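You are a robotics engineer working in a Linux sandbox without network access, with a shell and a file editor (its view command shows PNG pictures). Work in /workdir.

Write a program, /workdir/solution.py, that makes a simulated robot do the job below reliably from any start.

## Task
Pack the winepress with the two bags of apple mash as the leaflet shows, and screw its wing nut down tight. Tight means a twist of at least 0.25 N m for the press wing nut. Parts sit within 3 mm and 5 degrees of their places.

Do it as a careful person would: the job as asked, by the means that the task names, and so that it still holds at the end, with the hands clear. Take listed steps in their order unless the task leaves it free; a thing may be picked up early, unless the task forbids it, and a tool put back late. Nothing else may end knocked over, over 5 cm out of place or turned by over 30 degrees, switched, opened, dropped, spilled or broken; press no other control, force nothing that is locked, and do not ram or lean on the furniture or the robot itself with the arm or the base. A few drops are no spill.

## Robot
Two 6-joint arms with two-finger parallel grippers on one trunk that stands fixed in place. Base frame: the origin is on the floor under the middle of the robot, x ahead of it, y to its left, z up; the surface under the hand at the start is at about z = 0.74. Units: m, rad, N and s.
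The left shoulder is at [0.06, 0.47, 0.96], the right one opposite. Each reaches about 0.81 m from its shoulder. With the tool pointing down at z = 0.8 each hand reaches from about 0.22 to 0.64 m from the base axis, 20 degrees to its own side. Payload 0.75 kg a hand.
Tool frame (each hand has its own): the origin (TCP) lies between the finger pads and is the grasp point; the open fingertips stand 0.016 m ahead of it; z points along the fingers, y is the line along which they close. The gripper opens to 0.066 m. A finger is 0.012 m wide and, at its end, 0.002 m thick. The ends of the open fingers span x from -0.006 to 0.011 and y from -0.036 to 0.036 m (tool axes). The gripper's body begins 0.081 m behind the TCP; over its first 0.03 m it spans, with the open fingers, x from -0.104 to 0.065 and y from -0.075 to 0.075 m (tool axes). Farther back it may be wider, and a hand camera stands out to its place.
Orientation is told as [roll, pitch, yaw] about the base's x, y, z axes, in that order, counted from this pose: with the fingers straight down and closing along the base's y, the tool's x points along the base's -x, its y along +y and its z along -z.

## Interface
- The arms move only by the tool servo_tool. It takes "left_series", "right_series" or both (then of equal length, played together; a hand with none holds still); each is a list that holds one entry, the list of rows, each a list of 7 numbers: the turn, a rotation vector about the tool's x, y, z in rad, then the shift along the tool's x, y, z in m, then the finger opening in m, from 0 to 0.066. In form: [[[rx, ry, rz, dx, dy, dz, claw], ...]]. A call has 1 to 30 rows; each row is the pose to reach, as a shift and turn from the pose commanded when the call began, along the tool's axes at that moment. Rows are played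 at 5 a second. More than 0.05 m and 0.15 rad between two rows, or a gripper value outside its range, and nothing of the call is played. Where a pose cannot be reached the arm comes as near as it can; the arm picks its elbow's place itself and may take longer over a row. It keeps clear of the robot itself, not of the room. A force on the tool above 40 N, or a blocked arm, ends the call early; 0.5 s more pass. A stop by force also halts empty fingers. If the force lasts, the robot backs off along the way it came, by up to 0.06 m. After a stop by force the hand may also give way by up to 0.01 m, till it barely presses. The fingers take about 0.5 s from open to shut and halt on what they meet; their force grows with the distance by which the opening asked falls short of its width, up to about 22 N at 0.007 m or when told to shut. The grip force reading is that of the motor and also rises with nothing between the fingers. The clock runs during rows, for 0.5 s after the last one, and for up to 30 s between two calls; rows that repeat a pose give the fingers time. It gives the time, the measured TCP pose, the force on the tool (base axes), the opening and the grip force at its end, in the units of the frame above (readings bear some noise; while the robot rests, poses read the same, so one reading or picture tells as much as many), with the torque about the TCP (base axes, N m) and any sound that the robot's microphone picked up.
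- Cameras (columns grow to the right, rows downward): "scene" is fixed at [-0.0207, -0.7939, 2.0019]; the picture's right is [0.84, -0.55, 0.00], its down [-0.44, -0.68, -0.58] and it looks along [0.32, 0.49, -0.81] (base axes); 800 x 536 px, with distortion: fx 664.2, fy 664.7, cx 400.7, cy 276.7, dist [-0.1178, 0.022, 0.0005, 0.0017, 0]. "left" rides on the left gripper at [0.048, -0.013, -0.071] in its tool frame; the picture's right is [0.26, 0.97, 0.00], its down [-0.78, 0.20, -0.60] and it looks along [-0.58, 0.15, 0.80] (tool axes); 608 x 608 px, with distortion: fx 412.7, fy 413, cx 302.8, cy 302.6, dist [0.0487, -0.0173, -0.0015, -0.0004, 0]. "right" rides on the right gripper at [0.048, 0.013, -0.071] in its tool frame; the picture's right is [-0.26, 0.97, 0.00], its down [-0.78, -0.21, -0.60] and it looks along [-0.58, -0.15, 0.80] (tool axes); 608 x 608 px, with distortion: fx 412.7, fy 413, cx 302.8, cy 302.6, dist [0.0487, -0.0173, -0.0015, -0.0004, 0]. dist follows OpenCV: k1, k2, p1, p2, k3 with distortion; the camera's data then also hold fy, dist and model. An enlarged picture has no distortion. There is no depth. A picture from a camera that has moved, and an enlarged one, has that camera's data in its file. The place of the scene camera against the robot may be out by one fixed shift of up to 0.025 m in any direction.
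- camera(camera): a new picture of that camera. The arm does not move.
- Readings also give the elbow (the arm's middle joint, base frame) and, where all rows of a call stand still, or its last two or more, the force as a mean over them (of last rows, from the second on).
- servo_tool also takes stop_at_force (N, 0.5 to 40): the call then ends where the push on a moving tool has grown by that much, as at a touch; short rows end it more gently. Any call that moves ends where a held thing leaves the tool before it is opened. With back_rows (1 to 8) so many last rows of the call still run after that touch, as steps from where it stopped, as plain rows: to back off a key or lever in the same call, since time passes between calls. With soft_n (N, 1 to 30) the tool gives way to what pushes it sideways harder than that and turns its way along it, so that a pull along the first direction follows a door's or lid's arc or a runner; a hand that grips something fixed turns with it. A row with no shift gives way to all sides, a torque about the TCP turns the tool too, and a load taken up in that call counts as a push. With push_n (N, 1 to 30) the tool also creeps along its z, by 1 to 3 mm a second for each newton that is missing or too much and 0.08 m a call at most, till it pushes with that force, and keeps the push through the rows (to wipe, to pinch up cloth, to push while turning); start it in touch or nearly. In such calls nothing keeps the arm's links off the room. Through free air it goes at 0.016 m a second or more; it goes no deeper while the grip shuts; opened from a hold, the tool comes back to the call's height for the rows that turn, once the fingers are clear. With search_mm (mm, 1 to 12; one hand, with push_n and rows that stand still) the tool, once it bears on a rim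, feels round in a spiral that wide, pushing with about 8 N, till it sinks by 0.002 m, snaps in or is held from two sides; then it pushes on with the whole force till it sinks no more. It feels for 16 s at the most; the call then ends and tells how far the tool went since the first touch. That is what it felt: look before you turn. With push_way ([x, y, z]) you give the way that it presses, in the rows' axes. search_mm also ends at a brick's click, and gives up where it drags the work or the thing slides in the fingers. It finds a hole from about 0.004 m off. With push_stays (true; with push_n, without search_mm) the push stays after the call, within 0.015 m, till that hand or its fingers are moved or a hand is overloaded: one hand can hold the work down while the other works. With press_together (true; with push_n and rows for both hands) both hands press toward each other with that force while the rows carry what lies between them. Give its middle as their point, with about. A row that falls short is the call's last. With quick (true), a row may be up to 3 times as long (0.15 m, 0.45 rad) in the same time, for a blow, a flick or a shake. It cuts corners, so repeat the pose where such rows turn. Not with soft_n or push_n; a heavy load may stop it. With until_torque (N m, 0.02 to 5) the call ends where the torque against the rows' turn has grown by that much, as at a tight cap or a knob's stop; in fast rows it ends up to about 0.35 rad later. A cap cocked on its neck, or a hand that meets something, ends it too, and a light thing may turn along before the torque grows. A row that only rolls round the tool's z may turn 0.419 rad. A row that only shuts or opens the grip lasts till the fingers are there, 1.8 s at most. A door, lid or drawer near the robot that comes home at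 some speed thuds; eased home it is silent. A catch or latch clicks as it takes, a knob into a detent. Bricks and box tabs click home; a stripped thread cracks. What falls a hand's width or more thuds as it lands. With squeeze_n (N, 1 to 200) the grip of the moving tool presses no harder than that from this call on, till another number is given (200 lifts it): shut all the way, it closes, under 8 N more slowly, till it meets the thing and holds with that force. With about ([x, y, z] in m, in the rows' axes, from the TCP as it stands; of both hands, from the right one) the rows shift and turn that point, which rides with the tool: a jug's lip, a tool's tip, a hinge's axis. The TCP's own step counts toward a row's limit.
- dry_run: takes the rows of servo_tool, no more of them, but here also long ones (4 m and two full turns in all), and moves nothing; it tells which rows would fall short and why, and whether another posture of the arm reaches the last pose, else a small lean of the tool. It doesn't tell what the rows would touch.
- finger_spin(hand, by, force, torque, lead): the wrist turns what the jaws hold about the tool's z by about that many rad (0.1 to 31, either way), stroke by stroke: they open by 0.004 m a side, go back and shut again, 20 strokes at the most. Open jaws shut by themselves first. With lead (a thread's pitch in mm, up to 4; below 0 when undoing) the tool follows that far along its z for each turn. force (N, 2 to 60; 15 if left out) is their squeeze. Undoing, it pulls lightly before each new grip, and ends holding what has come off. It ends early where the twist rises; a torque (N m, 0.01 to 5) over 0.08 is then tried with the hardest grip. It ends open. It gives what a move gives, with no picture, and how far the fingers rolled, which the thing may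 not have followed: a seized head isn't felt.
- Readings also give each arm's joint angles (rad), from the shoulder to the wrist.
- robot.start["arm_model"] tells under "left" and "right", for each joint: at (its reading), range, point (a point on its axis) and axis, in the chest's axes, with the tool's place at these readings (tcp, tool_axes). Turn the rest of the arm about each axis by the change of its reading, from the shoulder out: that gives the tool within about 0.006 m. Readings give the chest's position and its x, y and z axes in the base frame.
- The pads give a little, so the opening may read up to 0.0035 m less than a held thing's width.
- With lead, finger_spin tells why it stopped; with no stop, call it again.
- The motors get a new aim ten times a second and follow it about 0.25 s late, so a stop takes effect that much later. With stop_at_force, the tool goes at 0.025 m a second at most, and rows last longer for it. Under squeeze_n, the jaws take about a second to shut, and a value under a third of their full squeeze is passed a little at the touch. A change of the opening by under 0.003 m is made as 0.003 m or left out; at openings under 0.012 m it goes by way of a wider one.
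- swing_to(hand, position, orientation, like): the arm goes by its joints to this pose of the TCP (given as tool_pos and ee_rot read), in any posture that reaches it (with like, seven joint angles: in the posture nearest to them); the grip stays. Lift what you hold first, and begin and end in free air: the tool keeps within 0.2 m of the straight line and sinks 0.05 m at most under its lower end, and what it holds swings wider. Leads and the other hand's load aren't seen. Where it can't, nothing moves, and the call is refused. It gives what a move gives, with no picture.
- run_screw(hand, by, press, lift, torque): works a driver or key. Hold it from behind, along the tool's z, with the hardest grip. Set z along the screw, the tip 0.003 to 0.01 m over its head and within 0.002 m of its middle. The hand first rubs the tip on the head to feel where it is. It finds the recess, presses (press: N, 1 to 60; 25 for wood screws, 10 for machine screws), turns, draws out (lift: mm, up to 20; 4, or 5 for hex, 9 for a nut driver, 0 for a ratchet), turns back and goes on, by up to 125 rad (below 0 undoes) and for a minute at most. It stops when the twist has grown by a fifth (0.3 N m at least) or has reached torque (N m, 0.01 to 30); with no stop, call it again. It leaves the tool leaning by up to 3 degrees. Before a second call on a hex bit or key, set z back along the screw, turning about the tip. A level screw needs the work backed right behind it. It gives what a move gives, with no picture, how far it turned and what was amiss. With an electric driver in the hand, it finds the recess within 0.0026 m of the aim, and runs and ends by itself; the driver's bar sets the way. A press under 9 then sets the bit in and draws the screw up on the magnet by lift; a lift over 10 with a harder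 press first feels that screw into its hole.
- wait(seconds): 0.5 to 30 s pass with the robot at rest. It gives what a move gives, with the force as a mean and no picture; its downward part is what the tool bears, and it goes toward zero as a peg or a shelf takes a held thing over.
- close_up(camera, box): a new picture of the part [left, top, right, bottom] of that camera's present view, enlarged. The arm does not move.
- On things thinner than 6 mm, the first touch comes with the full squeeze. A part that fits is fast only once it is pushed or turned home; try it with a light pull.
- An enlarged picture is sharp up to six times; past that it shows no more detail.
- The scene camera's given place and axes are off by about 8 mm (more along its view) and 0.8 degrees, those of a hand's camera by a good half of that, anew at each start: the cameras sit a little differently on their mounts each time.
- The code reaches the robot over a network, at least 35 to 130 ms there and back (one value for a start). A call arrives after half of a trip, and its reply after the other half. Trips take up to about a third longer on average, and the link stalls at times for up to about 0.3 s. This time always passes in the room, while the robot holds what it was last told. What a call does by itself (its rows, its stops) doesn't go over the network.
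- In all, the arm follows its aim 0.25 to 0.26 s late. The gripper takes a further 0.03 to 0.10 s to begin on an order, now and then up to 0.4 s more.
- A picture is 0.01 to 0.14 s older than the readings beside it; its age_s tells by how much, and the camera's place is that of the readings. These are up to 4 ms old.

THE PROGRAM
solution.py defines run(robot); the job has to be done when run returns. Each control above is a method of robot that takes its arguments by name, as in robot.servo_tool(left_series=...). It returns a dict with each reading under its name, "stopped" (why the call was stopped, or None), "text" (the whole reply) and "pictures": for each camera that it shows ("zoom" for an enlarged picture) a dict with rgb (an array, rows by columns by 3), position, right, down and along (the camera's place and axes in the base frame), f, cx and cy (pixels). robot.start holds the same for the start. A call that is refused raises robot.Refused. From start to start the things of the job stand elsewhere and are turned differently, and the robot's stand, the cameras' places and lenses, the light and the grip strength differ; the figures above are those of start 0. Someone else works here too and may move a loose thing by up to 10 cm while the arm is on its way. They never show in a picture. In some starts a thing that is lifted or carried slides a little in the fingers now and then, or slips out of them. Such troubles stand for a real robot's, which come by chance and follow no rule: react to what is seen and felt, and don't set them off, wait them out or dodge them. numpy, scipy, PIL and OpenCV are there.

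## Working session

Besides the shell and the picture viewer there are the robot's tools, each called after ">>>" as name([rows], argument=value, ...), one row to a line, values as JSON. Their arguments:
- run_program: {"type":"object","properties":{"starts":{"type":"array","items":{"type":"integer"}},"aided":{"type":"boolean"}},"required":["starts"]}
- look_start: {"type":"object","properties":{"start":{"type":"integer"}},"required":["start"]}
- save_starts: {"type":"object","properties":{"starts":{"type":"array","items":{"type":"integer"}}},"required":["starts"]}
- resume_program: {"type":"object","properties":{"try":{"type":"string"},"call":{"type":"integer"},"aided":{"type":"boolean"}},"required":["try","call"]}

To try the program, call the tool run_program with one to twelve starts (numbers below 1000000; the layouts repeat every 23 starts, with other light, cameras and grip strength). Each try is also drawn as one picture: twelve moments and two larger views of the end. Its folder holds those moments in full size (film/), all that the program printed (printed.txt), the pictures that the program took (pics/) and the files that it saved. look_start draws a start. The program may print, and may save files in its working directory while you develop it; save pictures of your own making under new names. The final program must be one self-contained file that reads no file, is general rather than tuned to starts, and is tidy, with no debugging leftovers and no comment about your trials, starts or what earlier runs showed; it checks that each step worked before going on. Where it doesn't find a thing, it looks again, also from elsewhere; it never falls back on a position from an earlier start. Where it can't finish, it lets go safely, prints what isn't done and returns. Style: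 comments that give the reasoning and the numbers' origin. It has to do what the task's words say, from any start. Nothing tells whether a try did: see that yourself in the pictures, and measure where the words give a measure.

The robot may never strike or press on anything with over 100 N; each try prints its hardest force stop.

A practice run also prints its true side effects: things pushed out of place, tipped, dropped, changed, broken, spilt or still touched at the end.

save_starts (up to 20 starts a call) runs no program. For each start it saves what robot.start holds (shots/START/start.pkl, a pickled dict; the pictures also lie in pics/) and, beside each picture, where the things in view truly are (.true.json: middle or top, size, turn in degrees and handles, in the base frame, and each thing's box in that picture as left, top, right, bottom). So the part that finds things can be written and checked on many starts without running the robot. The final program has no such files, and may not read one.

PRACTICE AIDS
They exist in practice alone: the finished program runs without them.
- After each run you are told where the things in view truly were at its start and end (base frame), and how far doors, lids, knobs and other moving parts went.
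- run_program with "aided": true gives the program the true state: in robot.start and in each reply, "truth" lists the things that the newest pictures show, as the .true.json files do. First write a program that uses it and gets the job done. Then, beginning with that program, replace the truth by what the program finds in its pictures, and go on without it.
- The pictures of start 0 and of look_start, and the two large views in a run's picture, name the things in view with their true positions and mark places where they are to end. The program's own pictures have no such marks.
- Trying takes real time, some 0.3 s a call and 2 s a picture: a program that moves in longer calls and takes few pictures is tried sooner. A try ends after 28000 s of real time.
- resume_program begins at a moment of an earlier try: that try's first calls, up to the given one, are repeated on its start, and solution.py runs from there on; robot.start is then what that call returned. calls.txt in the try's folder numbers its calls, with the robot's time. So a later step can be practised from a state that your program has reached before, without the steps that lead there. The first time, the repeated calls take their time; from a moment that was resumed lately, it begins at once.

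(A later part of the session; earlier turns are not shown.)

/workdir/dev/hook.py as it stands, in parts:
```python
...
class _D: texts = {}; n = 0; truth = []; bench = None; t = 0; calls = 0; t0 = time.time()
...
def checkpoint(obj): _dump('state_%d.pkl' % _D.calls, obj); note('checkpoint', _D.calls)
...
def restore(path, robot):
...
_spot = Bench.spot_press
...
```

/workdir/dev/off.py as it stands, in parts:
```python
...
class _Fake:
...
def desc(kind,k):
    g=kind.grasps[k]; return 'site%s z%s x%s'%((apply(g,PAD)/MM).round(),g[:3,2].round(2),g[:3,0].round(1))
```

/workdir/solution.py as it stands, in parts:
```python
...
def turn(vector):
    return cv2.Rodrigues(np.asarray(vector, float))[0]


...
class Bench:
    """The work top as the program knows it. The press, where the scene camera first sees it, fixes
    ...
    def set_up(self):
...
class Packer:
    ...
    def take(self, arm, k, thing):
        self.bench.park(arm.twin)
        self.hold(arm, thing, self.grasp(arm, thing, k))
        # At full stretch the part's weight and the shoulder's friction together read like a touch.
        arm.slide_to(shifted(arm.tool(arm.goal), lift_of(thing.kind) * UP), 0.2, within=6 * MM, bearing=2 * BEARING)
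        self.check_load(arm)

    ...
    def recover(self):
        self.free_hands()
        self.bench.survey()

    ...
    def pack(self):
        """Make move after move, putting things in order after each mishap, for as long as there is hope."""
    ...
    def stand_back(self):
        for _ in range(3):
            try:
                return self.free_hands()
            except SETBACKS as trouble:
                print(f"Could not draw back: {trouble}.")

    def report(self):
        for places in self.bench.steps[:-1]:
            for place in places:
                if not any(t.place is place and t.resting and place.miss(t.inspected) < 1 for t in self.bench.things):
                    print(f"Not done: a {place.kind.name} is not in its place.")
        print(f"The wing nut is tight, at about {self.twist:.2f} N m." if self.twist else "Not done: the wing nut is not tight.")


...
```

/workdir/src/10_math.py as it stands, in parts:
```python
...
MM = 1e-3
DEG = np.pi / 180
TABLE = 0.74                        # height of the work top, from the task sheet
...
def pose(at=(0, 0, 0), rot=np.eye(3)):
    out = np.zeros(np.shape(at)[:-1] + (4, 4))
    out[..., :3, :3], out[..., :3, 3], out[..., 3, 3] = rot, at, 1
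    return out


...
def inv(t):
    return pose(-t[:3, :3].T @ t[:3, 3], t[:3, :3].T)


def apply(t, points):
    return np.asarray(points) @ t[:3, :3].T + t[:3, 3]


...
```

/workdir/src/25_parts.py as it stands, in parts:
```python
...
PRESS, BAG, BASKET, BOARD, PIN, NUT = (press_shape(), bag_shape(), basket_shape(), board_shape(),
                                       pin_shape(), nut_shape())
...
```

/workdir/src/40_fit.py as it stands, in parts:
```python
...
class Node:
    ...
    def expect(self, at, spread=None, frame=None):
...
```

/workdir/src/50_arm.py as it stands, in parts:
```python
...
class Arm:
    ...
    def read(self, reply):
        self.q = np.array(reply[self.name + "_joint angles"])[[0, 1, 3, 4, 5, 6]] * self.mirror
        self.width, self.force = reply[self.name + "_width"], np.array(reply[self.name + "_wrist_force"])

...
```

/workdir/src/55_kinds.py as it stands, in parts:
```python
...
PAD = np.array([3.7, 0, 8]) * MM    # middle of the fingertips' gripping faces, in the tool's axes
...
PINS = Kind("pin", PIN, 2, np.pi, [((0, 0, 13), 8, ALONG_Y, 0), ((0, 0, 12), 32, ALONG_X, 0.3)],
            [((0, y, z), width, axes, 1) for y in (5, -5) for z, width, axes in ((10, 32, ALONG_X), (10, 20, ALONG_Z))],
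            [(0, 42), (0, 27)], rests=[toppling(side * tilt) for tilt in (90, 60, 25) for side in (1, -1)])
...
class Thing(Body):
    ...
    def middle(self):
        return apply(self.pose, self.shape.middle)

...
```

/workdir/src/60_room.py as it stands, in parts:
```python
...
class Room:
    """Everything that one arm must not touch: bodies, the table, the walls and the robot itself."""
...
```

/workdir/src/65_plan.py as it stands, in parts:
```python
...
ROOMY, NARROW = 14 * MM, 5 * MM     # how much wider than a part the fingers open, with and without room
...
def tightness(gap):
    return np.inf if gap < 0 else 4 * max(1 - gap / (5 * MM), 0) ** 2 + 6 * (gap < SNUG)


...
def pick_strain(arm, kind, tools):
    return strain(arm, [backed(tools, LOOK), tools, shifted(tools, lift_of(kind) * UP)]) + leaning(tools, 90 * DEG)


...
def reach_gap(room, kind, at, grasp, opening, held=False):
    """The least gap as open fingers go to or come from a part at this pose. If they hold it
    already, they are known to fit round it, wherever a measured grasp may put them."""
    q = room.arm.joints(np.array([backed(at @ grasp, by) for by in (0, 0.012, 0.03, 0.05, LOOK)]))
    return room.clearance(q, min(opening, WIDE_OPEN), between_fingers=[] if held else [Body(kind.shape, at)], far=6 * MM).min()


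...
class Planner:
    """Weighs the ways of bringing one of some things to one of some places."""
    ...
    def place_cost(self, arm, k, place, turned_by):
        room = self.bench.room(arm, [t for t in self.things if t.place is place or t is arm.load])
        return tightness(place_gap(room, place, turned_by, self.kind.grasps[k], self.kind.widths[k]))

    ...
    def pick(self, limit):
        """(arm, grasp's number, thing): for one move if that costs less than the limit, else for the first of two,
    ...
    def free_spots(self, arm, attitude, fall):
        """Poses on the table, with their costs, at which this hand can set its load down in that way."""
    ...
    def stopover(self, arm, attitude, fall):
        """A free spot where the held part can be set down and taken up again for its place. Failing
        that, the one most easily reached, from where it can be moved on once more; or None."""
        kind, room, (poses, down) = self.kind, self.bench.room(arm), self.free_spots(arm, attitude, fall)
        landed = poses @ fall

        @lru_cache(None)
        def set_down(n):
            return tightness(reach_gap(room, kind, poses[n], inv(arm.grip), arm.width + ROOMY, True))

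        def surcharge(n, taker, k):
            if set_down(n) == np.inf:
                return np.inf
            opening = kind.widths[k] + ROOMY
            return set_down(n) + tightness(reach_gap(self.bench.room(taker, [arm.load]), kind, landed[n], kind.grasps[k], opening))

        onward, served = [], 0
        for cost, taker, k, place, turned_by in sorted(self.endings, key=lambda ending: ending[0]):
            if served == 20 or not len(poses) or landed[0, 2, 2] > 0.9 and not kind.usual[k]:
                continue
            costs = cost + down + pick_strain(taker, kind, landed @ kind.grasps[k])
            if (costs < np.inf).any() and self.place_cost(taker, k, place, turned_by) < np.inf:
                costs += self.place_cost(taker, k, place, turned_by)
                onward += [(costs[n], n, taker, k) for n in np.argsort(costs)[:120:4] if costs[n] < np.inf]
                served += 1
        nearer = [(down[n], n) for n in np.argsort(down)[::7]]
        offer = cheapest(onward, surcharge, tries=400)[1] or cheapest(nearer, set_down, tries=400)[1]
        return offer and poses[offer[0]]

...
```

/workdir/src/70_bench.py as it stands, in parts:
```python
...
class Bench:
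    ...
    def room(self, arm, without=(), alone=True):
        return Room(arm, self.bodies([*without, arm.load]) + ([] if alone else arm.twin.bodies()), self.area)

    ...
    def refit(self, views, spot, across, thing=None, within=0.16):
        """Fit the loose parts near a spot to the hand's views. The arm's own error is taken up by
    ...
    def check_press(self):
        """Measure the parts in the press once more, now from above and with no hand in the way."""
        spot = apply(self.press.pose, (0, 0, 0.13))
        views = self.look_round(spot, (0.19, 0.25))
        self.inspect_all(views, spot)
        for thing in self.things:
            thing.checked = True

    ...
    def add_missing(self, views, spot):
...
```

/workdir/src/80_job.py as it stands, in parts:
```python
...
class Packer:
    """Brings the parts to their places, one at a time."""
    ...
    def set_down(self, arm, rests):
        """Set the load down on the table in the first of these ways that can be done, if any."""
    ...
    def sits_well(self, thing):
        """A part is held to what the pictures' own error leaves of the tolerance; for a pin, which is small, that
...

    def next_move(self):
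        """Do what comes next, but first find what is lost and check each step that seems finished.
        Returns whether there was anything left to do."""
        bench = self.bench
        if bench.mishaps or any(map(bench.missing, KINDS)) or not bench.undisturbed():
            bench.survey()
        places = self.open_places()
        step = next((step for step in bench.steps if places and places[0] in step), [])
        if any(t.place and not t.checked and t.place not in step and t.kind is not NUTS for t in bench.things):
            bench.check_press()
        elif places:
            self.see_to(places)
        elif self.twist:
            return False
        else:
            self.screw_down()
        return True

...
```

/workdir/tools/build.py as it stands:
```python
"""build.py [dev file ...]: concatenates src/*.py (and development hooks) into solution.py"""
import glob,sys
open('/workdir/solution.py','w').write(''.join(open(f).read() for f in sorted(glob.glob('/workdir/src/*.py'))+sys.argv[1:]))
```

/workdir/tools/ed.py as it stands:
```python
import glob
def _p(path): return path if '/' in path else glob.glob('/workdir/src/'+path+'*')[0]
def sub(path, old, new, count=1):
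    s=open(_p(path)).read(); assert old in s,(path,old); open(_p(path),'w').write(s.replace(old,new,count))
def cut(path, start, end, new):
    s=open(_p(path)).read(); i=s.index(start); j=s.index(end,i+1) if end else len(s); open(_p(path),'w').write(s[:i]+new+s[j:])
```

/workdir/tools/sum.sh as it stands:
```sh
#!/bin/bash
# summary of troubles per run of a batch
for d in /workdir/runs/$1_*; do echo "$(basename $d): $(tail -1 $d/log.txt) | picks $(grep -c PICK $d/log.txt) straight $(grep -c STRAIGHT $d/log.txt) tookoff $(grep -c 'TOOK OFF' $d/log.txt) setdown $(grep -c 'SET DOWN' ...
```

```bash
cd /workdir && cat > tools/lg.sh <<'E'
#!/bin/bash
# lg.sh run from to [pattern] [lines]
awk -F'[][ ]' -v a=$2 -v b=$3 '$2>=a && $2<=b' /workdir/runs/$1/log.txt | grep -E "${4:-.}" | sed 's/ real [0-9]*//; s/TRUE ?//; s/true ?//; s/err ?//; s/stopped in row.*hand)://; s/; the commanded.*//' | cut -c1-160 | head -${5:-50}
E
chmod +x tools/lg.sh; for b in 036 037 040 043; do tools/sum.sh $b 0 | grep -v "tookoff 0"; done; cat dev/off.py | head -30
cat > /tmp/d266.py <<'E'
exec(open('/workdir/dev/off.py').read())
import re
cps=[int(l.split()[-1]) for l in open('/workdir/runs/044_start266/log.txt') if ' checkpoint ' in l]
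print([c for c in cps if 860<c<1110])
for call in (903,938,972,1003,1103):
    b,views,spot,truth=restore('/workdir/runs/044_start266/exam_%d.pkl'%call,_Fake())
    b.refit(views,spot,5); b.add_missing(views,spot)
    P=Packer(b); places=[p for p in b.steps[2] if not any(t.place is p for t in b.things)]
    t=[t for t in b.things if t.kind is PINS and not t.place][0]
    print(call,'low %.1f'%((apply(t.pose,PIN.corners)[:,2].min()-TABLE)/MM),'head z %.1f'%((apply(t.pose,(0,0,.01))[2]-TABLE)/MM),t.pose[:3,2],t.middle)
    pl=Planner(b,[t],places); out=[]
    for cost,arm,k,place,tb in pl.endings:
        s=pick_strain(arm,PINS,t.pose@PINS.grasps[k][None])[0]
        if s<np.inf:
            pc=pl.place_cost(arm,k,place,tb)
            if pc<np.inf: out.append((round(cost,1),arm.name,k,round(s,1),round(pc,1),(apply(PINS.grasps[k],PAD)/MM).round(),'lean %.0f'%(np.arccos(-(t.pose@PINS.grasps[k])[2,2])/DEG),'gap %.1f'%(reach_gap(b.room(arm,[t]),PINS,t.pose,PINS.grasps[k],PINS.widths[k]+NARROW+2*MM)/MM)))
    out.sort(key=lambda o:-float(o[-1].split()[1]))
    for o in out[:3]: print('   ',*o)
E
python3 /tmp/d266.py 2>&1 | tail -30
```

```text
037_start224: [2524 3726] done real 2489 cpu 439 | picks 40 straight 5 tookoff 2 setdown 7 shove 20
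040_start238: [2443 3609] done real 2555 cpu 365 | picks 38 straight 7 tookoff 6 setdown 11 shove 1
043_start254: [2221 3487] done real 3000 cpu 465 | picks 40 straight 13 tookoff 5 setdown 7 shove 0
# offline: load src + hook, restore a checkpoint
import os,sys,glob,time
os.environ['OPENBLAS_NUM_THREADS']='1'
os.makedirs('/tmp/off_start0',exist_ok=True); os.chdir('/tmp/off_start0')
for f in sorted(glob.glob('/workdir/src/*.py'))+['/workdir/dev/hook.py']: exec(compile(open(f).read(),f,'exec'))
class _Fake:
    start={}; Refused=Exception
def load(run,call): return restore(glob.glob('/workdir/runs/%s*/state_%d.pkl'%(run,call))[0],_Fake())
def desc(kind,k):
    g=kind.grasps[k]; return 'site%s z%s x%s'%((apply(g,PAD)/MM).round(),g[:3,2].round(2),g[:3,0].round(1))
[870, 890, 924, 959, 989, 1020, 1058, 1091]
903 low -2.3 head z 3.0 [0.49 0.87 0.09] [ 0.44 -0.25  0.74]
    2.6 right 372 0.9 0.9 [ 0.  5. 10.] lean 25 gap -15.1
    1.9 right 284 0.9 0.0 [ 0.  0. 12.] lean 25 gap -17.9
    2.6 right 548 0.9 0.8 [ 0. -5. 10.] lean 25 gap -20.6
938 low -1.6 head z 3.2 [-0.03  1.    0.07] [ 0.44 -0.25  0.74]
    2.6 right 372 0.3 0.9 [ 0.  5. 10.] lean 26 gap -9.5
    2.6 right 548 0.3 0.8 [ 0. -5. 10.] lean 26 gap -9.6
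    1.9 right 284 0.3 0.0 [ 0.  0. 12.] lean 26 gap -10.8
972 low -1.0 head z 3.7 [0.21 0.98 0.07] [ 0.44 -0.25  0.74]
    2.6 right 372 0.3 0.9 [ 0.  5. 10.] lean 26 gap -16.4
    1.9 right 284 0.3 0.0 [ 0.  0. 12.] lean 26 gap -19.0
    2.6 right 548 0.3 0.8 [ 0. -5. 10.] lean 26 gap -20.3
1003 low -1.3 head z 3.4 [0.24 0.97 0.07] [ 0.44 -0.25  0.74]
    2.6 right 591 0.3 0.9 [ 0. -5. 10.] lean 26 gap -17.4
    2.6 right 415 0.3 0.8 [ 0.  5. 10.] lean 26 gap -19.8
    1.9 right 327 0.3 0.0 [ 0.  0. 12.] lean 26 gap -20.4
1103 low -0.9 head z 3.8 [ 0.47 -0.88  0.05] [ 0.44 -0.25  0.74]
    2.6 right 372 0.3 0.9 [ 0.  5. 10.] lean 27 gap 0.4
    6.3 right 373 0.3 0.9 [ 0.  5. 10.] lean 27 gap 0.4
    1.8 right 368 1.8 1.3 [ 0.  5. 10.] lean 43 gap 0.3
```

```bash
cd /workdir && cat > /tmp/d266b.py <<'E'
exec(open('/workdir/dev/off.py').read())
note=lambda *a:None
_ch=cheapest
for call in (903,938):
    b,views,spot,truth=restore('/workdir/runs/044_start266/exam_%d.pkl'%call,_Fake())
    b.refit(views,spot,5); b.add_missing(views,spot)
    P=Packer(b); places=[p for p in b.steps[2] if not any(t.place is p for t in b.things)]
    t=[t for t in b.things if t.kind is PINS and not t.place][0]
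    if call==903: print([(x.kind.name[:5],x.middle[:2]) for x in b.things if not x.place], b.press.pose[:2,3], places[0].frame[:3,3])
    pl=Planner(b,[t],places); arm,k,_=pl.pick(np.inf); print(call,arm.name,desc(PINS,k),len(pl.endings), sorted({(e[1].name) for e in pl.endings}))
    arm.load,arm.grip,arm.width=t,inv(PINS.grasps[k]),PINS.widths[k]
    for rest in PINS.rests:
        log=[]
        def cheapest(offers,s,tries=150):
            r=_ch(offers,s,tries); log.append((len(offers),r[0],r[1] and [getattr(x,'name',x) for x in r[1]])); return r
        at=pl.stopover(arm,*rest); cheapest=_ch
        print('  rest',rest[0][2],len(pl.free_spots(arm,*rest)[0]),log, None if at is None else ((at@rest[1])[:3,3],(at@rest[1])[:3,2]))
    arm.load=None
E
python3 /tmp/d266b.py 2>&1 | tail -30 | cut -c1-330
```

```text
[('board', array([0.57, 0.22])), ('board', array([0.38, 0.26])), ('block', array([ 0.67, -0.44])), ('block', array([ 0.48, -0.4 ])), ('block', array([ 0.43, -0.33])), ('block', array([ 0.39, -0.5 ])), ('wing ', array([ 0.55, -0.23])), ('pin h', array([ 0.36, -0.23])), ('pin', array([ 0.44, -0.25]))] [ 0.52 -0.09] [ 0.52 -0.17  0
903 right site[ 0.  5. 10.] z[-0.   -0.99 -0.1 ] x[-0.  -0.1  1. ] 130 ['right']
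  rest [0. 1. 0.] 1325 [(600, inf, None), (190, np.float64(1.1804172030818623), [np.int64(844)])] (array([ 0.44, -0.25,  0.74]), array([0.26, 0.97, 0.  ]))
  rest [ 0. -1.  0.] 0 [(0, inf, None), (0, inf, None)] None
  rest [0.   0.87 0.5 ] 1179 [(600, inf, None), (169, np.float64(0.777230096929143), [np.int64(689)])] (array([ 0.44, -0.25,  0.74]), array([0., 1., 0.]))
  rest [ 0.   -0.87  0.5 ] 0 [(0, inf, None), (0, inf, None)] None
  rest [0.   0.42 0.91] 1175 [(576, inf, None), (168, inf, None)] None
  rest [ 0.   -0.42  0.91] 0 [(0, inf, None), (0, inf, None)] None
938 right site[ 0.  5. 10.] z[-0.   -0.99 -0.1 ] x[-0.  -0.1  1. ] 130 ['right']
  rest [0. 1. 0.] 1322 [(600, inf, None), (189, np.float64(1.1818309549216455), [np.int64(842)])] (array([ 0.44, -0.25,  0.74]), array([0.26, 0.97, 0.  ]))
  rest [ 0. -1.  0.] 0 [(0, inf, None), (0, inf, None)] None
  rest [0.   0.87 0.5 ] 1174 [(600, inf, None), (168, np.float64(0.7800375349246347), [np.int64(684)])] (array([ 0.44, -0.25,  0.74]), array([0., 1., 0.]))
  rest [ 0.   -0.87  0.5 ] 0 [(0, inf, None), (0, inf, None)] None
  rest [0.   0.42 0.91] 1174 [(577, inf, None), (168, inf, None)] None
  rest [ 0.   -0.42  0.91] 0 [(0, inf, None), (0, inf, None)] None
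```

```bash
cd /workdir && cat > /tmp/d266c.py <<'E'
exec(open('/workdir/dev/off.py').read())
note=lambda *a:None
b,views,spot,truth=restore('/workdir/runs/044_start266/exam_903.pkl',_Fake())
b.refit(views,spot,5); b.add_missing(views,spot)
P=Packer(b); places=[p for p in b.steps[2] if not any(t.place is p for t in b.things)]
t=[t for t in b.things if t.kind is PINS and not t.place][0]
pl=Planner(b,[t],places); arm,k,_=pl.pick(np.inf)
arm.load,arm.grip,arm.width=t,inv(PINS.grasps[k]),PINS.widths[k]
rest=PINS.rests[0]; poses,down=pl.free_spots(arm,*rest); landed=poses@rest[1]
print('head z',(apply(landed[0],(0,0,.01))[2]-TABLE)/MM)
served=0
for cost,taker,k,place,tb in sorted(pl.endings,key=lambda e:e[0]):
    costs=cost+down+pick_strain(taker,PINS,landed@PINS.grasps[k])
    if (costs<np.inf).any() and pl.place_cost(taker,k,place,tb)<np.inf:
        served+=1; ns=[n for n in np.argsort(costs) if costs[n]<np.inf]
        g=np.array([reach_gap(b.room(taker,[t]),PINS,landed[n],PINS.grasps[k],PINS.widths[k]+ROOMY)/MM for n in ns[::max(len(ns)//25,1)]])
        print(served,'%.1f'%cost,desc(PINS,k),len(ns),'best gap %.1f'%g.max(),'share ok %.2f'%(g>0).mean(),'first ok',(g>0).argmax()*max(len(ns)//25,1))
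        if served>27: break
E
python3 /tmp/d266c.py 2>&1 | tail -30 | cut -c1-200
```

```text
head z 4.48977368854786
1 0.3 site[ 0.  0. 12.] z[-0.   -0.17 -0.98] x[-0.  -1.   0.2] 367 best gap -47.8 share ok 0.00 first ok 0
2 0.3 site[ 0.  0. 12.] z[-0.   -0.17 -0.98] x[-0.   1.  -0.2] 489 best gap -99.4 share ok 0.00 first ok 0
3 0.5 site[ 0.  0. 12.] z[-0.   -0.34 -0.94] x[-0.  -0.9  0.3] 528 best gap -31.4 share ok 0.00 first ok 0
4 0.5 site[ 0.  0. 12.] z[-0.   -0.34 -0.94] x[-0.   0.9 -0.3] 617 best gap -76.5 share ok 0.00 first ok 0
5 0.6 site[ 0.  0. 12.] z[-0.   -0.47 -0.88] x[-0.  -0.9  0.5] 647 best gap -17.6 share ok 0.00 first ok 0
6 0.7 site[ 0.  0. 12.] z[-0.   -0.47 -0.88] x[-0.   0.9 -0.5] 703 best gap -56.6 share ok 0.00 first ok 0
7 0.9 site[ 0.  0. 12.] z[-0.   -0.59 -0.81] x[-0.  -0.8  0.6] 722 best gap -3.5 share ok 0.00 first ok 0
8 1.0 site[ 0.  5. 10.] z[-0.   -0.17 -0.98] x[-0.  -1.   0.2] 383 best gap -42.8 share ok 0.00 first ok 0
9 1.0 site[ 0.  5. 10.] z[-0.   -0.17 -0.98] x[-0.   1.  -0.2] 509 best gap -94.4 share ok 0.00 first ok 0
10 1.0 site[ 0. -5. 10.] z[-0.   -0.17 -0.98] x[-0.  -1.   0.2] 339 best gap -52.8 share ok 0.00 first ok 0
11 1.1 site[ 0. -5. 10.] z[-0.   -0.17 -0.98] x[-0.   1.  -0.2] 469 best gap -104.4 share ok 0.00 first ok 0
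12 1.1 site[ 0.  0. 12.] z[-0.   -0.69 -0.72] x[-0.  -0.7  0.7] 790 best gap -3.3 share ok 0.00 first ok 0
13 1.2 site[ 0.  5. 10.] z[-0.   -0.34 -0.94] x[-0.  -0.9  0.3] 549 best gap -26.4 share ok 0.00 first ok 0
14 1.2 site[ 0.  5. 10.] z[-0.   -0.34 -0.94] x[-0.   0.9 -0.3] 626 best gap -71.5 share ok 0.00 first ok 0
15 1.2 site[ 0. -5. 10.] z[-0.   -0.34 -0.94] x[-0.  -0.9  0.3] 516 best gap -36.4 share ok 0.00 first ok 0
16 1.2 site[ 0. -5. 10.] z[-0.   -0.34 -0.94] x[-0.   0.9 -0.3] 608 best gap -81.5 share ok 0.00 first ok 0
17 1.2 site[ 0.  0. 12.] z[-0.   -0.59 -0.81] x[-0.   0.8 -0.6] 771 best gap -35.6 share ok 0.00 first ok 0
18 1.3 site[ 0.  5. 10.] z[-0.   -0.47 -0.88] x[-0.  -0.9  0.5] 653 best gap -12.6 share ok 0.00 first ok 0
19 1.3 site[ 0. -5. 10.] z[-0.   -0.47 -0.88] x[-0.  -0.9  0.5] 635 best gap -22.6 share ok 0.00 first ok 0
20 1.4 site[ 0.  5. 10.] z[-0.   -0.47 -0.88] x[-0.   0.9 -0.5] 720 best gap -51.6 share ok 0.00 first ok 0
21 1.4 site[ 0. -5. 10.] z[-0.   -0.47 -0.88] x[-0.   0.9 -0.5] 698 best gap -61.6 share ok 0.00 first ok 0
22 1.5 site[ 0.  0. 12.] z[-0.   -0.79 -0.62] x[-0.  -0.6  0.8] 821 best gap -3.3 share ok 0.00 first ok 0
23 1.6 site[ 0.  5. 10.] z[-0.   -0.59 -0.81] x[-0.  -0.8  0.6] 736 best gap 1.5 share ok 0.19 first ok 232
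24 1.6 site[ 0. -5. 10.] z[-0.   -0.59 -0.81] x[-0.  -0.8  0.6] 716 best gap -8.5 share ok 0.00 first ok 0
25 1.8 site[ 0.  5. 10.] z[-0.   -0.69 -0.72] x[-0.  -0.7  0.7] 798 best gap 1.7 share ok 0.31 first ok 93
26 1.8 site[ 0. -5. 10.] z[-0.   -0.69 -0.72] x[-0.  -0.7  0.7] 787 best gap -8.3 share ok 0.00 first ok 0
27 1.9 site[ 0.  0. 12.] z[-0.   -0.87 -0.5 ] x[-0.  -0.5  0.9] 953 best gap -3.2 share ok 0.00 first ok 0
28 1.9 site[ 0.  5. 10.] z[-0.   -0.59 -0.81] x[-0.   0.8 -0.6] 780 best gap -30.6 share ok 0.00 first ok 0
```

```bash
cd /workdir && python3 - <<'E'
import sys; sys.path.insert(0,'/workdir/tools')
from ed import *
cut('65','        def surcharge(n, taker, k):\n            if set_down','        nearer = [','''        def take_up(n, taker, k, bodies):
            return tightness(reach_gap(Room(taker, bodies, self.bench.area), kind, landed[n], kind.grasps[k], kind.widths[k] + ROOMY))

        def surcharge(n, taker, k):
            return np.inf if set_down(n) == np.inf else set_down(n) + take_up(n, taker, k, room.bodies)

        # Of the spots for each way onward, the easiest are tried closely and the rest ever more thinly.
        onward, served, sample = [], 0, (np.arange(30) ** 1.8).astype(int)
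        for cost, taker, k, place, turned_by in sorted(self.endings, key=lambda ending: ending[0]):
            if served == 20 or not len(poses) or landed[0, 2, 2] > 0.9 and not kind.usual[k]:
                continue
            costs = cost + down + pick_strain(taker, kind, landed @ kind.grasps[k])
            if costs.min() < np.inf and take_up(costs.argmin(), taker, k, []) < np.inf and self.place_cost(taker, k, place, turned_by) < np.inf:
                costs += self.place_cost(taker, k, place, turned_by)
                onward += [(costs[n], n, taker, k) for n in np.argsort(costs)[sample[sample < len(costs)]] if costs[n] < np.inf]
                served += 1
''')
sub('80','''    def next_move(self):''','''    def check(self):
        """Measure what is in the press. One look may misjudge a part that is mostly hidden,
        so a new fault counts only when a second look bears it out."""
        bench = self.bench
        sound = {t: (t.pose, t.inspected, t.resting) for t in bench.things if t.place and self.sits_well(t)}
        bench.check_press()
        doubtful = [t for t in sound if t in bench.things and not self.sits_well(t)]
        for thing in doubtful:
            at, thing.inspected, thing.resting = sound[thing]
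            thing.expect(at)
        if doubtful:
            bench.check_press()

    def next_move(self):''')
sub('80','''for t in bench.things):
            bench.check_press()
        elif places:''','''for t in bench.things):
            self.check()
        elif places:''')
E
time python3 /tmp/d266b.py 2>&1 | tail -14 | cut -c1-250; cat dev/plan_dry.py | head -40;  cat dev/lying_dry.py | head -60
```

```text
903 right site[ 0.  5. 10.] z[-0.   -0.99 -0.1 ] x[-0.  -0.1  1. ] 130 ['right']
  rest [0. 1. 0.] 1325 [(180, np.float64(6.7682858384631475), [np.int64(838), 'right', np.int64(372)])] (array([ 0.44, -0.25,  0.74]), array([ 0.71, -0.71,  0.  ]))
  rest [ 0. -1.  0.] 0 [(0, inf, None), (0, inf, None)] None
  rest [0.   0.87 0.5 ] 1179 [(174, np.float64(13.361193073137194), [np.int64(627), 'right', np.int64(372)])] (array([ 0.46, -0.27,  0.74]), array([ 0.87, -0.5 ,  0.  ]))
  rest [ 0.   -0.87  0.5 ] 0 [(0, inf, None), (0, inf, None)] None
  rest [0.   0.42 0.91] 1175 [(142, inf, None), (168, inf, None)] None
  rest [ 0.   -0.42  0.91] 0 [(0, inf, None), (0, inf, None)] None
938 right site[ 0.  5. 10.] z[-0.   -0.99 -0.1 ] x[-0.  -0.1  1. ] 130 ['right']
  rest [0. 1. 0.] 1322 [(180, np.float64(6.779354851926496), [np.int64(856), 'right', np.int64(372)])] (array([ 0.46, -0.25,  0.74]), array([ 0.87, -0.5 ,  0.  ]))
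  rest [ 0. -1.  0.] 0 [(0, inf, None), (0, inf, None)] None
  rest [0.   0.87 0.5 ] 1174 [(174, np.float64(13.402116951086999), [np.int64(694), 'right', np.int64(372)])] (array([ 0.46, -0.25,  0.74]), array([ 0.97, -0.26,  0.  ]))
  rest [ 0.   -0.87  0.5 ] 0 [(0, inf, None), (0, inf, None)] None
  rest [0.   0.42 0.91] 1174 [(142, inf, None), (168, inf, None)] None
  rest [ 0.   -0.42  0.91] 0 [(0, inf, None), (0, inf, None)] None
exec(open('/workdir/dev/off.py').read()); os.chdir('/workdir'); note=lambda *a:None
import multiprocessing as mp
class R: pass
LIMIT=float(os.environ.get('LIMIT',7.5))
apply_m=lambda T,m:T[:,:3,:3]@m+T[:,:3,3]
KK={k.shape:k for k in KINDS+(PINS,)}
LEAF={2:(711,-18,-7),3:(737,-153,5),4:(698,-110,-3),5:(723,65,5),6:(805,-77,1),7:(692,-151,-4),8:(733,-127,-3),9:(759,-36,8),10:(722,-88,8),11:(699,-46,5),13:(747,-84,0),14:(704,-162,-10),15:(723,-85,10),16:(771,32,-7),17:(765,-86,8),18:(680,-50,-5)}
def bench_of(s):
    st,T=start_of(s); r=R(); r.start=st; r.Refused=Exception; b=Bench(r); px,py=_PP[s]
    for a in b.arms: a.q=a.goal=a.parked
    b.area=np.array([px-.225,px+.525,py-.675,py+.675]); b.press=Body(PRESS,flat(px,py,TABLE)); L=LEAF.get(s,(px*1e3+260,py*1e3,0)); b.fixtures=[b.press,Body(LEAFLET,flat(L[0]*MM,L[1]*MM,TABLE,L[2]*DEG))]
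    b.things=[Thing(KK[k],P) for k,P in (true_pose(t) for t in T if t['name'] in KIND)]
    b.detours=0; return b
def bring(b,op,out,tilts):
    kind=op[0].kind; pl=Planner(b,[t for t in b.things if t.kind is kind and not t.place],op); o=pl.pick(np.inf if b.detours else LIMIT); tag=''
    if o and pl.meant: tag='=%.0f'%min(c+0.5*pick_strain(a,kind,(o[2].pose@kind.grasps[k])[None])[0]+pl.place_cost(a,k,p,t)+pl.pick_cost(a,k,o[2]) for c,a,k,p,t in pl.endings if a is o[0] and k==o[1] and p is pl.meant)
    if o is None:
        t=pl.things[0]; s=Shove(b,t)
        if not s.offer: raise Trouble('no grasp')
        tip=len(s.offer[1])>4; out.append('    %s%.0f'%('TIP' if tip else 'PUSH',np.arccos(-s.offer[1][0][2,2])/DEG)); t.pose=shifted(t.pose,s.offer[2])
        if tip: t.pose=flat(*(t.middle-.015*unit(s.offer[2]))[:2],TABLE,np.arctan2(*s.offer[2][1::-1])+np.pi*(t.pose[2,0]<0))@pose(-BAG.middle*(1,1,0))
        return
    arm,k,thing=o
    def grab(arm,k):
        arm.opening=kind.widths[k]+ROOMY; n1=len(b.room(arm,alone=False).route(arm.joints(backed(thing.pose@kind.grasps[k],LOOK))))
        arm.load=thing; arm.grip=inv(kind.grasps[k]); arm.width=kind.widths[k]; g=thing.pose@kind.grasps[k]
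        out.append('%s %s%.0f%s'%(kind.name[:3],arm.name[0],np.arccos(-g[2,2])/DEG,'' if kind.true[k] else 'R')+tag); return n1
    def go(arm,entry):
        t1=time.time(); legs=b.room(arm,alone=False).route(arm.joints(entry@inv(arm.grip))); T=arm.tool(between([arm.goal,*legs],.03))@arm.grip
        tilts.append((np.arccos(T[:,2,2].min().clip(-1,1))/DEG,(T[:,2,3].max()-max(T[0,2,3],T[-1,2,3]))/MM,np.average(T[1:,2,3]-TABLE,weights=norm(np.diff(T[:,:3,3],axis=0)))/MM,(apply_m(T,arm.load.shape.middle)[:,0].min()-b.area[0])/MM,len(legs),10*(time.time()-t1))); arm.q=arm.goal=legs[-1]
    grab(arm,k); arm.q=arm.goal=arm.joints(shifted(thing.pose,lift_of(kind)*UP)@kind.grasps[k])
    for _ in range(4):
        o=pl.place(arm)
        if o: go(arm,o[0].target(o[1],*kind.way[0])); thing.pose=o[0].target(o[1]); thing.place=o[0]; b.detours=0; break
        b.detours+=1; P,F=next((P for P in ((pl.stopover(arm,*r),r[1]) for r in kind.rests) if P[0] is not None),(None,None))
        if P is not None: go(arm,shifted(P,LIFT*UP)); thing.pose=P@F; out[-1]+=' FERRY'+('%.0f'%(np.arccos(P[2,2])/DEG) if kind is PINS else ''); break
        m=pl.meeting(arm)
        if m is None: raise Trouble('no meeting')
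        go(arm,m[0]); thing.pose=m[0]; out[-1]+=' HAND z%.2f'%(m[0][2,3]-TABLE); taker=b.other(arm); grab(taker,m[1]); taker.q=taker.goal=taker.joints(m[0]@kind.grasps[m[1]])
        arm.goal=arm.q=arm.joints(backed(arm.tool(),LOOK)); arm.load=None; b.room(arm,alone=False).route(arm.parked); arm.q=arm.goal=arm.parked; arm=taker
exec(open('/workdir/dev/plan_dry.py').read().split("if __name__")[0])
# attitude: direction (own axes) that points down
ATT={'bas_back':(BASKETS,(1,0,0),.25),'bas_face':(BASKETS,(-1,0,0),0),'bas_head':(BASKETS,(0,0,1),0),
 'boa_head':(BOARDS,(0,0,1),0),'boa_tilt':(BOARDS,(-.67,0,.74),0),'boa_edge':(BOARDS,(-1,0,0),0),
 'nut_head':(NUTS,(0,0,1),0),'nut_side':(NUTS,(0,.87,.5),0),'blo_side':(BLOCKS,(0,1,0),0),'blo_end':(BLOCKS,(1,0,0),0),'blo_up':(BLOCKS,(0,0,-1),0),
 'pin_flat':(PINS,(0,1,0),0),'pin_edge':(PINS,(1,0,0),0),'pin_head':(PINS,(0,0,1),0),
 'bag_face':(BAGS,(-1,0,0),0),'bag_back':(BAGS,(1,0,0),.1),'bag_up':(BAGS,(0,0,-1),0),'bas_up':(BASKETS,(0,0,-1),0),'boa_up':(BOARDS,(0,0,-1),0),'nut_up':(NUTS,(0,0,-1),0)}
def scene(name,seed):
    kind,down,rock=ATT[name]; rng=np.random.default_rng(seed); s=int(rng.integers(20)); b=bench_of(s); b.steps=steps=leaflet_steps(b.press.pose)
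    n=[i for i,p in enumerate(steps) if p[0].kind is kind][0]
    todo=[p for st in steps[:n] for p in st]+([steps[n][rng.integers(2)]] if rng.random()<.5 and kind is not NUTS else [])
    for p in todo:
        t=[t for t in b.things if t.kind is p.kind and not t.place][0]; t.place=p; t.pose=p.target(p.turns[0]); t.resting=True
    t=[t for t in b.things if t.kind is kind and not t.place][-1]; home=t.middle
    b.things=[u for u in b.things if u is t or u.kind is not kind or u.place]
    for _ in range(500):
        d=about(2,rng.normal(0,rock))@unit(np.array(down,float)); rot=about(2,rng.uniform(0,7))@tipping(d).as_matrix()
        xy=(home+(b.press.pose[:3,3]-home)*rng.uniform(0,1.1)+rng.normal(0,.05,3))[:2]
        P=pose((*xy,0),rot)@pose(-kind.shape.middle); P[2,3]+=TABLE-apply(P,kind.shape.corners)[:,2].min()
        pts=apply(P,kind.shape.cloud(6*MM))
        if pts[:,0].min()>b.area[0] and gaps_to(pts[None].astype(np.float32),b.bodies([t]),3*MM)[0]>MM and norm(xy-b.press.pose[:2,3])>.085: break
    t.pose=P; b.detours=0
    return b,t,[p for p in steps[n] if p not in todo],s
def case(a):
    name,seed=a; b,t,op,s=scene(name,seed); out=[]; t0=time.time(); d=(t.middle-b.press.pose[:3,3])[:2]; head='%s %d L%d at %s r%.0f:'%(name,seed,s,t.middle[:2],norm(d)/MM)
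    try:
        for it in range(4):
            if not t.place: bring(b,op,out,[])
    except Trouble as e: out.append('!!! %s'%e)
    return head+' '+' '.join(o[4:] for o in out)+('' if t.place else '  FAIL')+' %.0fs'%(time.time()-t0)
if __name__=='__main__':
    n=int(sys.argv[1])
    with mp.Pool(2) as pool:
        for r in pool.imap(case,[(name,k) for name in sys.argv[2:] for k in range(n)]): print(r,flush=True)
real	0m20.452s
user	0m19.300s
sys	0m0.664s
```

```bash
cd /workdir && time timeout 560 python3 dev/lying_dry.py 10 pin_flat bas_face boa_head 2>&1 | cut -c1-170
```

```text
pin_flat 0 L17 at [ 0.47 -0.24] r143: r18 FERRY90 l30=5 5s
pin_flat 1 L9 at [ 0.5  -0.25] r157: r10 FERRY90 r30=5 5s
pin_flat 2 L16 at [ 0.32 -0.12] r214: r2 FERRY90 r30=6 5s
pin_flat 3 L16 at [ 0.38 -0.26] r288: r0 FERRY90 r30=6 4s
pin_flat 4 L14 at [ 0.27 -0.19] r228: r0 FERRY90 r30=6 6s
pin_flat 5 L13 at [ 0.39 -0.19] r141: PUSH12 PUSH17 r6 FERRY90 r30=5 19s
pin_flat 6 L8 at [ 0.34 -0.26] r193: r0 FERRY90 l30=6 3s
pin_flat 7 L18 at [ 0.36 -0.21] r182: r0 FERRY90 r30=6 6s
pin_flat 8 L14 at [ 0.49 -0.16] r112: r22 3s
pin_flat 9 L8 at [ 0.51 -0.25] r97: no grasp  FAIL 11s
bas_face 0 L17 at [ 0.64 -0.15] r146: no grasp  FAIL 1s
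bas_face 1 L9 at [ 0.65 -0.37] r286: r56=4 8s
bas_face 2 L16 at [ 0.61 -0.16] r195: r68R 4s
bas_face 3 L16 at [ 0.59 -0.24] r253: PUSH12 PUSH17 PUSH24 r59 HAND z0.15 l62 12s
bas_face 4 L14 at [ 0.58 -0.13] r155: PUSH12 PUSH24 no grasp  FAIL 7s
bas_face 5 L13 at [ 0.65 -0.3 ] r246: r58R FERRY r28=1 5s
bas_face 6 L8 at [ 0.65 -0.54] r414: r56 FERRY r28=1 4s
bas_face 7 L18 at [ 0.55 -0.17] r156: PUSH0 no grasp  FAIL 12s
bas_face 8 L14 at [ 0.62 -0.15] r203: PUSH17 PUSH24 PUSH27 PUSH49  FAIL 6s
bas_face 9 L8 at [ 0.65 -0.45] r336: r51 FERRY r28=1 4s
boa_head 0 L17 at [ 0.52 -0.  ] r101: PUSH36 PUSH36 no grasp  FAIL 20s
boa_head 1 L9 at [0.66 0.11] r236: PUSH27 PUSH36 PUSH42 PUSH38  FAIL 1s
boa_head 2 L16 at [0.38 0.18] r217: l8 HAND z0.19 r105 5s
boa_head 3 L16 at [0.35 0.14] r201: l8 HAND z0.19 r105 5s
boa_head 4 L14 at [0.45 0.09] r136: PUSH12 PUSH12 PUSH27 no grasp  FAIL 29s
boa_head 5 L13 at [0.56 0.17] r277: l16 HAND z0.19 r82 5s
boa_head 6 L8 at [0.6  0.26] r422: l8 HAND z0.13 r90 5s
boa_head 7 L18 at [0.41 0.22] r277: l8 HAND z0.19 r82 6s
boa_head 8 L14 at [0.46 0.16] r214: l8 HAND z0.20 r90 7s
boa_head 9 L8 at [0.61 0.05] r223: PUSH27 PUSH38 PUSH38 PUSH42  FAIL 14s
real	2m0.737s
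user	3m42.090s
sys	0m1.151s
```

```bash
cd /workdir && sed -n '150,400p' dev/hook.py | cut -c1-260
```

```text
    note('PICK', p.kind.name, r[0].name, r[2].middle, 'site', (apply(g, PAD) / MM).round(), 'lean %.0f' % (np.arccos(-(r[2].pose @ g)[2, 2]) / DEG), '' if p.kind.true[r[1]] else 'ROLL')

_D.moves = []
_follow = Arm.follow
def _f(a, path, pace=0.8, free=True, **k):
    q0 = a.q.copy(); _follow(a, path, pace, free, **k)
    _D.moves.append((a.name, q0, a.goal.copy(), inverse(inv(a.shoulder) @ a.sent), a.q.copy(), a.way.copy(), a.load and a.load.kind.name, free, a.force.copy(), _D.calls))
Arm.follow = _f
# ---- practice drops: the fingers are opened on the way
_INJECT = float(open('/workdir/dev/inject.txt').read()) * (2300 <= _START < 4600); _luck = np.random.default_rng(_START + 1000); _dropped = set()
_travel = Bench.travel
def _drop(b, arm, goal):
    arm.fix = np.eye(4); path = between([arm.goal, *b.room(arm, alone=False).route(goal)], 0.02); path = path[1:int(len(path) * _luck.uniform(.15, .85)) + 4]
    if len(path) > 6: arm.follow(path[:-5], .35)
    t = arm.tool(arm.goal); low = apply(t @ arm.grip, arm.load.shape.corners)[:, 2].min() - TABLE
    for _ in range(5 if _luck.random() < .6 else 0):
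        line = arm.line(pose(t[:3, 3], turn(_luck.normal(0, .2, 3)) @ t[:3, :3]))
        if line is not None and b.room(arm).clearance(line, arm.width, arm.grip, arm.load.shape).min() > .008: arm.follow(line[1:], .5); break
    note('INJECT', arm.load.kind.name, arm.tool()[:3, 3], 'above table %.0f' % (low / MM))
    arm.opening = min(arm.width + .004 + .008 * _luck.random(), WIDE_OPEN); arm.follow(path[-5:] - path[-6:][0] + arm.goal, .35)
    arm.anchored = False; raise Trouble('practice drop')
def _tr(b, arm, goal, *a):
    key = sum(t.place is not None for t in b.things)
    if arm.load and getattr(_D, 'drop_now', False): _D.drop_now = False; _drop(b, arm, goal)
    if arm.load and key not in _dropped:
        _dropped.add(key)
        if _luck.random() < _INJECT: _drop(b, arm, goal)
    _travel(b, arm, goal, *a)
Bench.travel = _tr
def drop_all(robot):
    b = Bench(robot); b.set_up(); P = Packer(b)
    for places in [b.steps[k] for k in (6, 4, 2, 3, 0, 1)]:
        for thing in [t for t in b.things if t.kind is places[0].kind][:2]:
            try:
                if thing not in b.things: continue
                P.planner = Planner(b, [thing], places); offer = P.planner.pick(12)
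                if offer is None: continue
                P.take(*offer); _D.drop_now = True; P.deliver(offer[0])
            except Trouble:
                _D.drop_now = False
                for _ in range(2):
                    try: P.recover(); break
                    except Trouble: pass
    checkpoint(P)
def lay_out(robot):
    b = Bench(robot); b.set_up(); P = _D.packer = Packer(b)
    for k, tilts in ((0, (-35, 40)), (1, (35, 35))):
        places = b.steps[k]
        for thing, tilt in zip([t for t in b.things if t.kind is places[0].kind], tilts):
            if (_START // 2300) % 2 != (k + 1) % 2: continue
            try:
                P.planner = Planner(b, [thing], places); offer = P.planner.pick(0); P.take(*offer); P.planner.endings = []
                att = about(1, tilt * DEG); fall = pose(thing.shape.middle + (np.sign(tilt) * .04, 0, -.02), about(1, np.sign(tilt) * np.pi / 2 - tilt * DEG)) @ pose(-thing.shape.middle)
                if k == 0 and _START < 8000:
                    def stop(arm, attitude, fall, pl=P.planner):
                        poses, down = pl.free_spots(arm, attitude, fall); keep = thing.pose
                        try:
                            for n in np.argsort(down)[::11][:150]:
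                                if reach_gap(b.room(arm), pl.kind, poses[n], inv(arm.grip), arm.width + ROOMY) < 3 * MM: continue
                                thing.pose = poses[n] @ fall; thing.pose[2, 3] += TABLE - apply(thing.pose, BAG.corners)[:, 2].min()
                                if gaps_to(apply(thing.pose, BAG.cloud(9 * MM))[None].astype(np.float32), b.bodies([thing]), .04)[0] < .03: continue
                                load, arm.load = arm.load, None; o = Shove(b, thing).offer; arm.load = load
                                if o and len(o[1]) > 4: return poses[n]
                        finally: thing.pose = keep
                    P.planner.stopover = stop
                P.set_down(offer[0], [(att, fall)]); b.survey()
            except Trouble: P.recover()
    checkpoint(P); finish_exp(P)
def tip_sweep(robot):
    global EDGE, PRESSURE, FORK, TOPPLE, FLICK
    b = Bench(robot); b.set_up(); P = _D.packer = Packer(b); rng = np.random.default_rng(_START); places = b.steps[0]; n = 0
    bags = lambda: [t for t in b.things if t.kind is BAGS]
    for _ in range(60):
        if n >= 10: break
        try:
            if b.missing(BAGS): b.survey()
            EDGE, PRESSURE, FORK, drop, quick = rng.choice((9, 14, 19)) * MM, rng.choice((10, 16)), 20 * MM, rng.choice((8, 17)), 1
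            TOPPLE = np.array([(0, 8), (0, 0), (45, -drop), (85, -20)]) * MM
            lying = [t for t in bags() if not t.upright]
            if not lying:
                thing = min(bags(), key=lambda t: norm(t.middle[:2] - (0.4, 0.3 * np.sign(t.middle[1]))))
                P.planner = Planner(b, [thing], places); offer = P.planner.pick(0); P.take(*offer); P.planner.endings = []; tilt = -35
                att = about(1, tilt * DEG); fall = pose(thing.shape.middle + (np.sign(tilt) * .04, 0, -.02), about(1, np.sign(tilt) * np.pi / 2 - tilt * DEG)) @ pose(-thing.shape.middle)
                def stop(arm, attitude, fall, pl=P.planner):
                    poses, down = pl.free_spots(arm, attitude, fall); keep = thing.pose
                    try:
                        for k in np.argsort(down + 2 * rng.random(len(down)))[::3][:300]:
                            if reach_gap(b.room(arm), pl.kind, poses[k], inv(arm.grip), arm.width + ROOMY) < 3 * MM: continue
                            thing.pose = poses[k] @ fall; thing.pose[2, 3] += TABLE - apply(thing.pose, BAG.corners)[:, 2].min()
                            if gaps_to(apply(thing.pose, BAG.cloud(9 * MM))[None].astype(np.float32), b.bodies([thing]), .04)[0] < .03: continue
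                            load, arm.load = arm.load, None; o = Shove(b, thing).offer; arm.load = load
                            if o and len(o[1]) > 4: return poses[k]
                    finally: thing.pose = keep
                P.planner.stopover = stop; P.set_down(offer[0], [(att, fall)]); continue
            t = lying[0]; s = Shove(b, t)
            if not s.offer: break
            arm, tools, travel = s.offer; up, at = t.pose[2, 0], t.middle; end = np.sign(t.pose[:3, 2] @ travel); _D.strokes = []
            s.carry_out(); b.survey()
            if len(tools) > 4:
                new = min(bags(), key=lambda u: norm(u.middle - at)); n += 1; z = tools[1][:3, 2]; f = unit(travel); rad = unit((at - arm.base[:3, 3]) * (1, 1, 0))
                note('TRIAL up %.0f end %.0f edge %.0f F %d fork %.0f drop %d quick %d radial %.1f lean %.0f side %.0f Fz %.0f moved %.0f %.0f -> %s' % (up, end, EDGE / MM, PRESSURE, FORK / MM, drop, quick, f @ rad, np.arcsin(z @ f) / DEG, np.arcsin(z @ np.cro
        except Trouble:
            try: P.recover()
            except Trouble: pass
def finish_exp(P):
    k = 1 - (_START // 2300) % 2; P.bench.steps = P.bench.steps[k:k + 1]; P.twist = 1; _D.moves_left = 9 if k else 4
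    try: P.pack()
    except Trouble as e: print('Stopping', e)
_next = Packer.next_move
def _nm(p):
    _D.moves_left = getattr(_D, 'moves_left', 999) - 1
    return _D.moves_left >= 0 and _next(p)
Packer.next_move = _nm
@after(Shove, '__init__')
def _(r, s, b, t): note('SHOVE', t.kind.name, t.middle, s.offer and (s.offer[0].name, 'travel', s.offer[2], 'z', s.offer[1][1][:3, 2], 'n', len(s.offer[1])))
_carry = Shove.carry_out
def _co(s):
    arm = s.offer[0]; fo = Arm.follow
    def stepwise(a, path, pace=0.8, free=True, **k):
        if free: return fo(a, path, pace, free, **k)
        fo(a, path, pace, free, **k); _D.strokes = getattr(_D, 'strokes', []) + [a.force[2]]
    Arm.follow = stepwise
    try: _carry(s)
    finally: Arm.follow = fo; note('SHOVED', arm.force)
Shove.carry_out = _co
# ---- checkpoints
import io
def _globals():
    g = {}
    for k, v in list(globals().items()):
        if isinstance(v, (Shape, Kind)): g[k] = v
        if isinstance(v, type) and k[0] != '_': g[k] = v
    return g
def checkpoint(obj): _dump('state_%d.pkl' % _D.calls, obj); note('checkpoint', _D.calls)
def _dump(path, obj):
    names = {id(v): k for k, v in _globals().items()}
    class P(pickle.Pickler):
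        def persistent_id(s, o): return 'robot' if isinstance(o, _Robot) else 'Planner' if isinstance(o, Planner) else names.get(id(o))
    with open(path, 'wb') as f: P(f).dump(obj)
def restore(path, robot):
    r = _Robot(robot); g = _globals()
    class U(pickle.Unpickler):
        def persistent_load(s, k): return r if k == 'robot' else g[k]
    _D.calls = int(path.split('_')[-1][:-4])
    o = U(open(path, 'rb')).load(); _D.bench = o[0] if isinstance(o, tuple) else getattr(o, 'bench', o)
    for a in _D.bench.arms: a.__dict__.setdefault('watching', False); a.__dict__.setdefault('retreat', [a.parked]); a.twin = _D.bench.other(a)
    _D.bench.__dict__.setdefault('lost', [])
    if isinstance(o, Packer): o.__dict__.setdefault('failures', 0)
    for t in _D.bench.things: t.__dict__.setdefault('inspected', t.pose); t.__dict__.setdefault('fumbles', 0); t.__dict__.setdefault('creep', np.zeros(3))
    for p in sum(getattr(_D.bench, 'steps', []), []): p.lead = p.lead if np.ndim(p.lead) else np.array([0, 1.5 * MM, 1.5 * DEG]) * (p.lead > 0)
    return o
_D.views = []
@after(Bench, 'look')
def _(view, b, arm, spot):
    _D.views.append(dict(call=_D.calls, arm=arm.name, q=arm.q.copy(), tool=inv(arm.fix) @ arm.tool(), mount=arm.mount, width=arm.width, view=view.camera, load=arm.load and arm.load.kind.name, grip=arm.grip, truth=_D.truth, other=b.other(arm).q.copy(),
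                         press=getattr(getattr(b, 'press', 0), 'pose', 0), things=[(t.kind.name, t.pose, bool(t.place), t is arm.load) for t in b.things]))
def dump_views():
    pickle.dump(_D.moves, open('moves.pkl', 'wb'))
    for v in _D.views: v['view'] = getattr(v['view'], 'pose', v['view'])
    pickle.dump((_D.views, [(a.errors, a.given_mount, a.sightings) for a in _D.bench.arms]), open('views.pkl', 'wb'))
@after(Packer, 'next_move')
def _(r, p, *a): checkpoint(p)
@after(Packer, 'recover')
def _(r, p, *a): checkpoint(p)
@after(Packer, '__init__')
def _(r, p, *a): _D.packer = p; checkpoint(p)
_spot = Bench.spot_press
def _sp(b, evidence):
    global PLAIN_MATCH
    found = evidence.matches(PRESS, tries=3); note('press scores', [round(f[0], 2) for f in found])
    if _RAW < 13800: return _spot(b, evidence)
    evidence.matches, keep = (lambda *a, **k: [(0.1, f[1]) for f in found] if _RAW % 2 else []), evidence.matches
    try: at = _spot(b, evidence); note('SPOTTED', at[:3, 3], yaw_of(at) / DEG, 'scene', found[0][1][:3, 3], yaw_of(found[0][1]) / DEG); return at
    finally: evidence.matches = keep
Bench.spot_press = _sp
_run = run
def run(robot):
    try:
        if robot.start.get('t', 0) > 1:
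            P = _D.packer = restore(open('/workdir/dev/resume.txt').read().strip(), robot)
            try: finish_exp(P) if _START >= 6900 else P.pack()
            except Trouble as e: print('Stopping', e)
            P.stand_back(); P.report()
        elif _RAW >= 13800: Bench(robot).set_up()
        elif _START >= 11500: tip_sweep(robot)
        elif _START >= 6900: lay_out(robot)
        elif _START >= 4600: drop_all(robot)
        else: _run(robot)
        b = _D.bench; b.overview(); seen = list(_D.truth)
        for v in reversed(_D.views):
            seen += [t for t in v['truth'] if not any(t['name'] == u['name'] and norm(np.subtract(t['centre'], u['centre'])) < .012 for u in seen)]
        _D.truth = seen
        if seen: note('FINAL', ' '.join(t.kind.name[:3] + _true_dev(t, t.place.target(t.place.nearest_turn(t.pose))).replace('.0', '') for t in b.things if t.place))
    except Exception: note(traceback.format_exc())
    dump_views(); note('done real %.0f cpu %.0f' % (time.time() - _D.t0, time.process_time()))
```

```bash
cd /workdir && python3 - <<'E'
import sys; sys.path.insert(0,'/workdir/tools')
from ed import *
sub('dev/hook.py','    if _RAW < 13800: return _spot(b, evidence)','    if not 13800 <= _RAW < 16100: return _spot(b, evidence)')
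sub('dev/hook.py','        elif _RAW >= 13800: Bench(robot).set_up()','        elif _RAW >= 16100: flip_over(robot)\n        elif _RAW >= 13800: Bench(robot).set_up()')
sub('dev/hook.py','def finish_exp(P):','''def flip_over(robot):
    b = Bench(robot); b.set_up(); P = _D.packer = Packer(b)
    for k in (3, 6):
        try:
            places = b.steps[k]; kind = places[0].kind
            P.planner = Planner(b, [t for t in b.things if t.kind is kind], places)
            P.planner.costs = P.planner.costs + 50 * ((kind.grasps[:, 2, 2] < -np.cos(50 * DEG)) | ~kind.true)
            offer = P.planner.pick(0); P.take(*offer); P.planner.endings = []; arm = offer[0]; g = inv(arm.grip)
            atts = [min((turn(g[:3, 1] * s * a * DEG) for s in (1, -1)), key=lambda r: (r @ g[:3, 2])[2]) for a in (125, 118, 110)]
            note('FLIP', P.set_down(arm, [(att, np.eye(4)) for att in atts])); P.recover()
        except Trouble: P.recover()
    checkpoint(P)
    try: P.pack()
    except Trouble as e: print('Stopping', e)
    P.stand_back(); P.report()
def finish_exp(P):''')
E
python3 tools/build.py dev/hook.py && python3 -c "import ast;ast.parse(open('solution.py').read())" && rm -rf runs/03[0-9]_*/pics runs/040_*/pics; df -h . | tail -1
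```

```text
/dev/vda        252G   42G   40G  51% /
```

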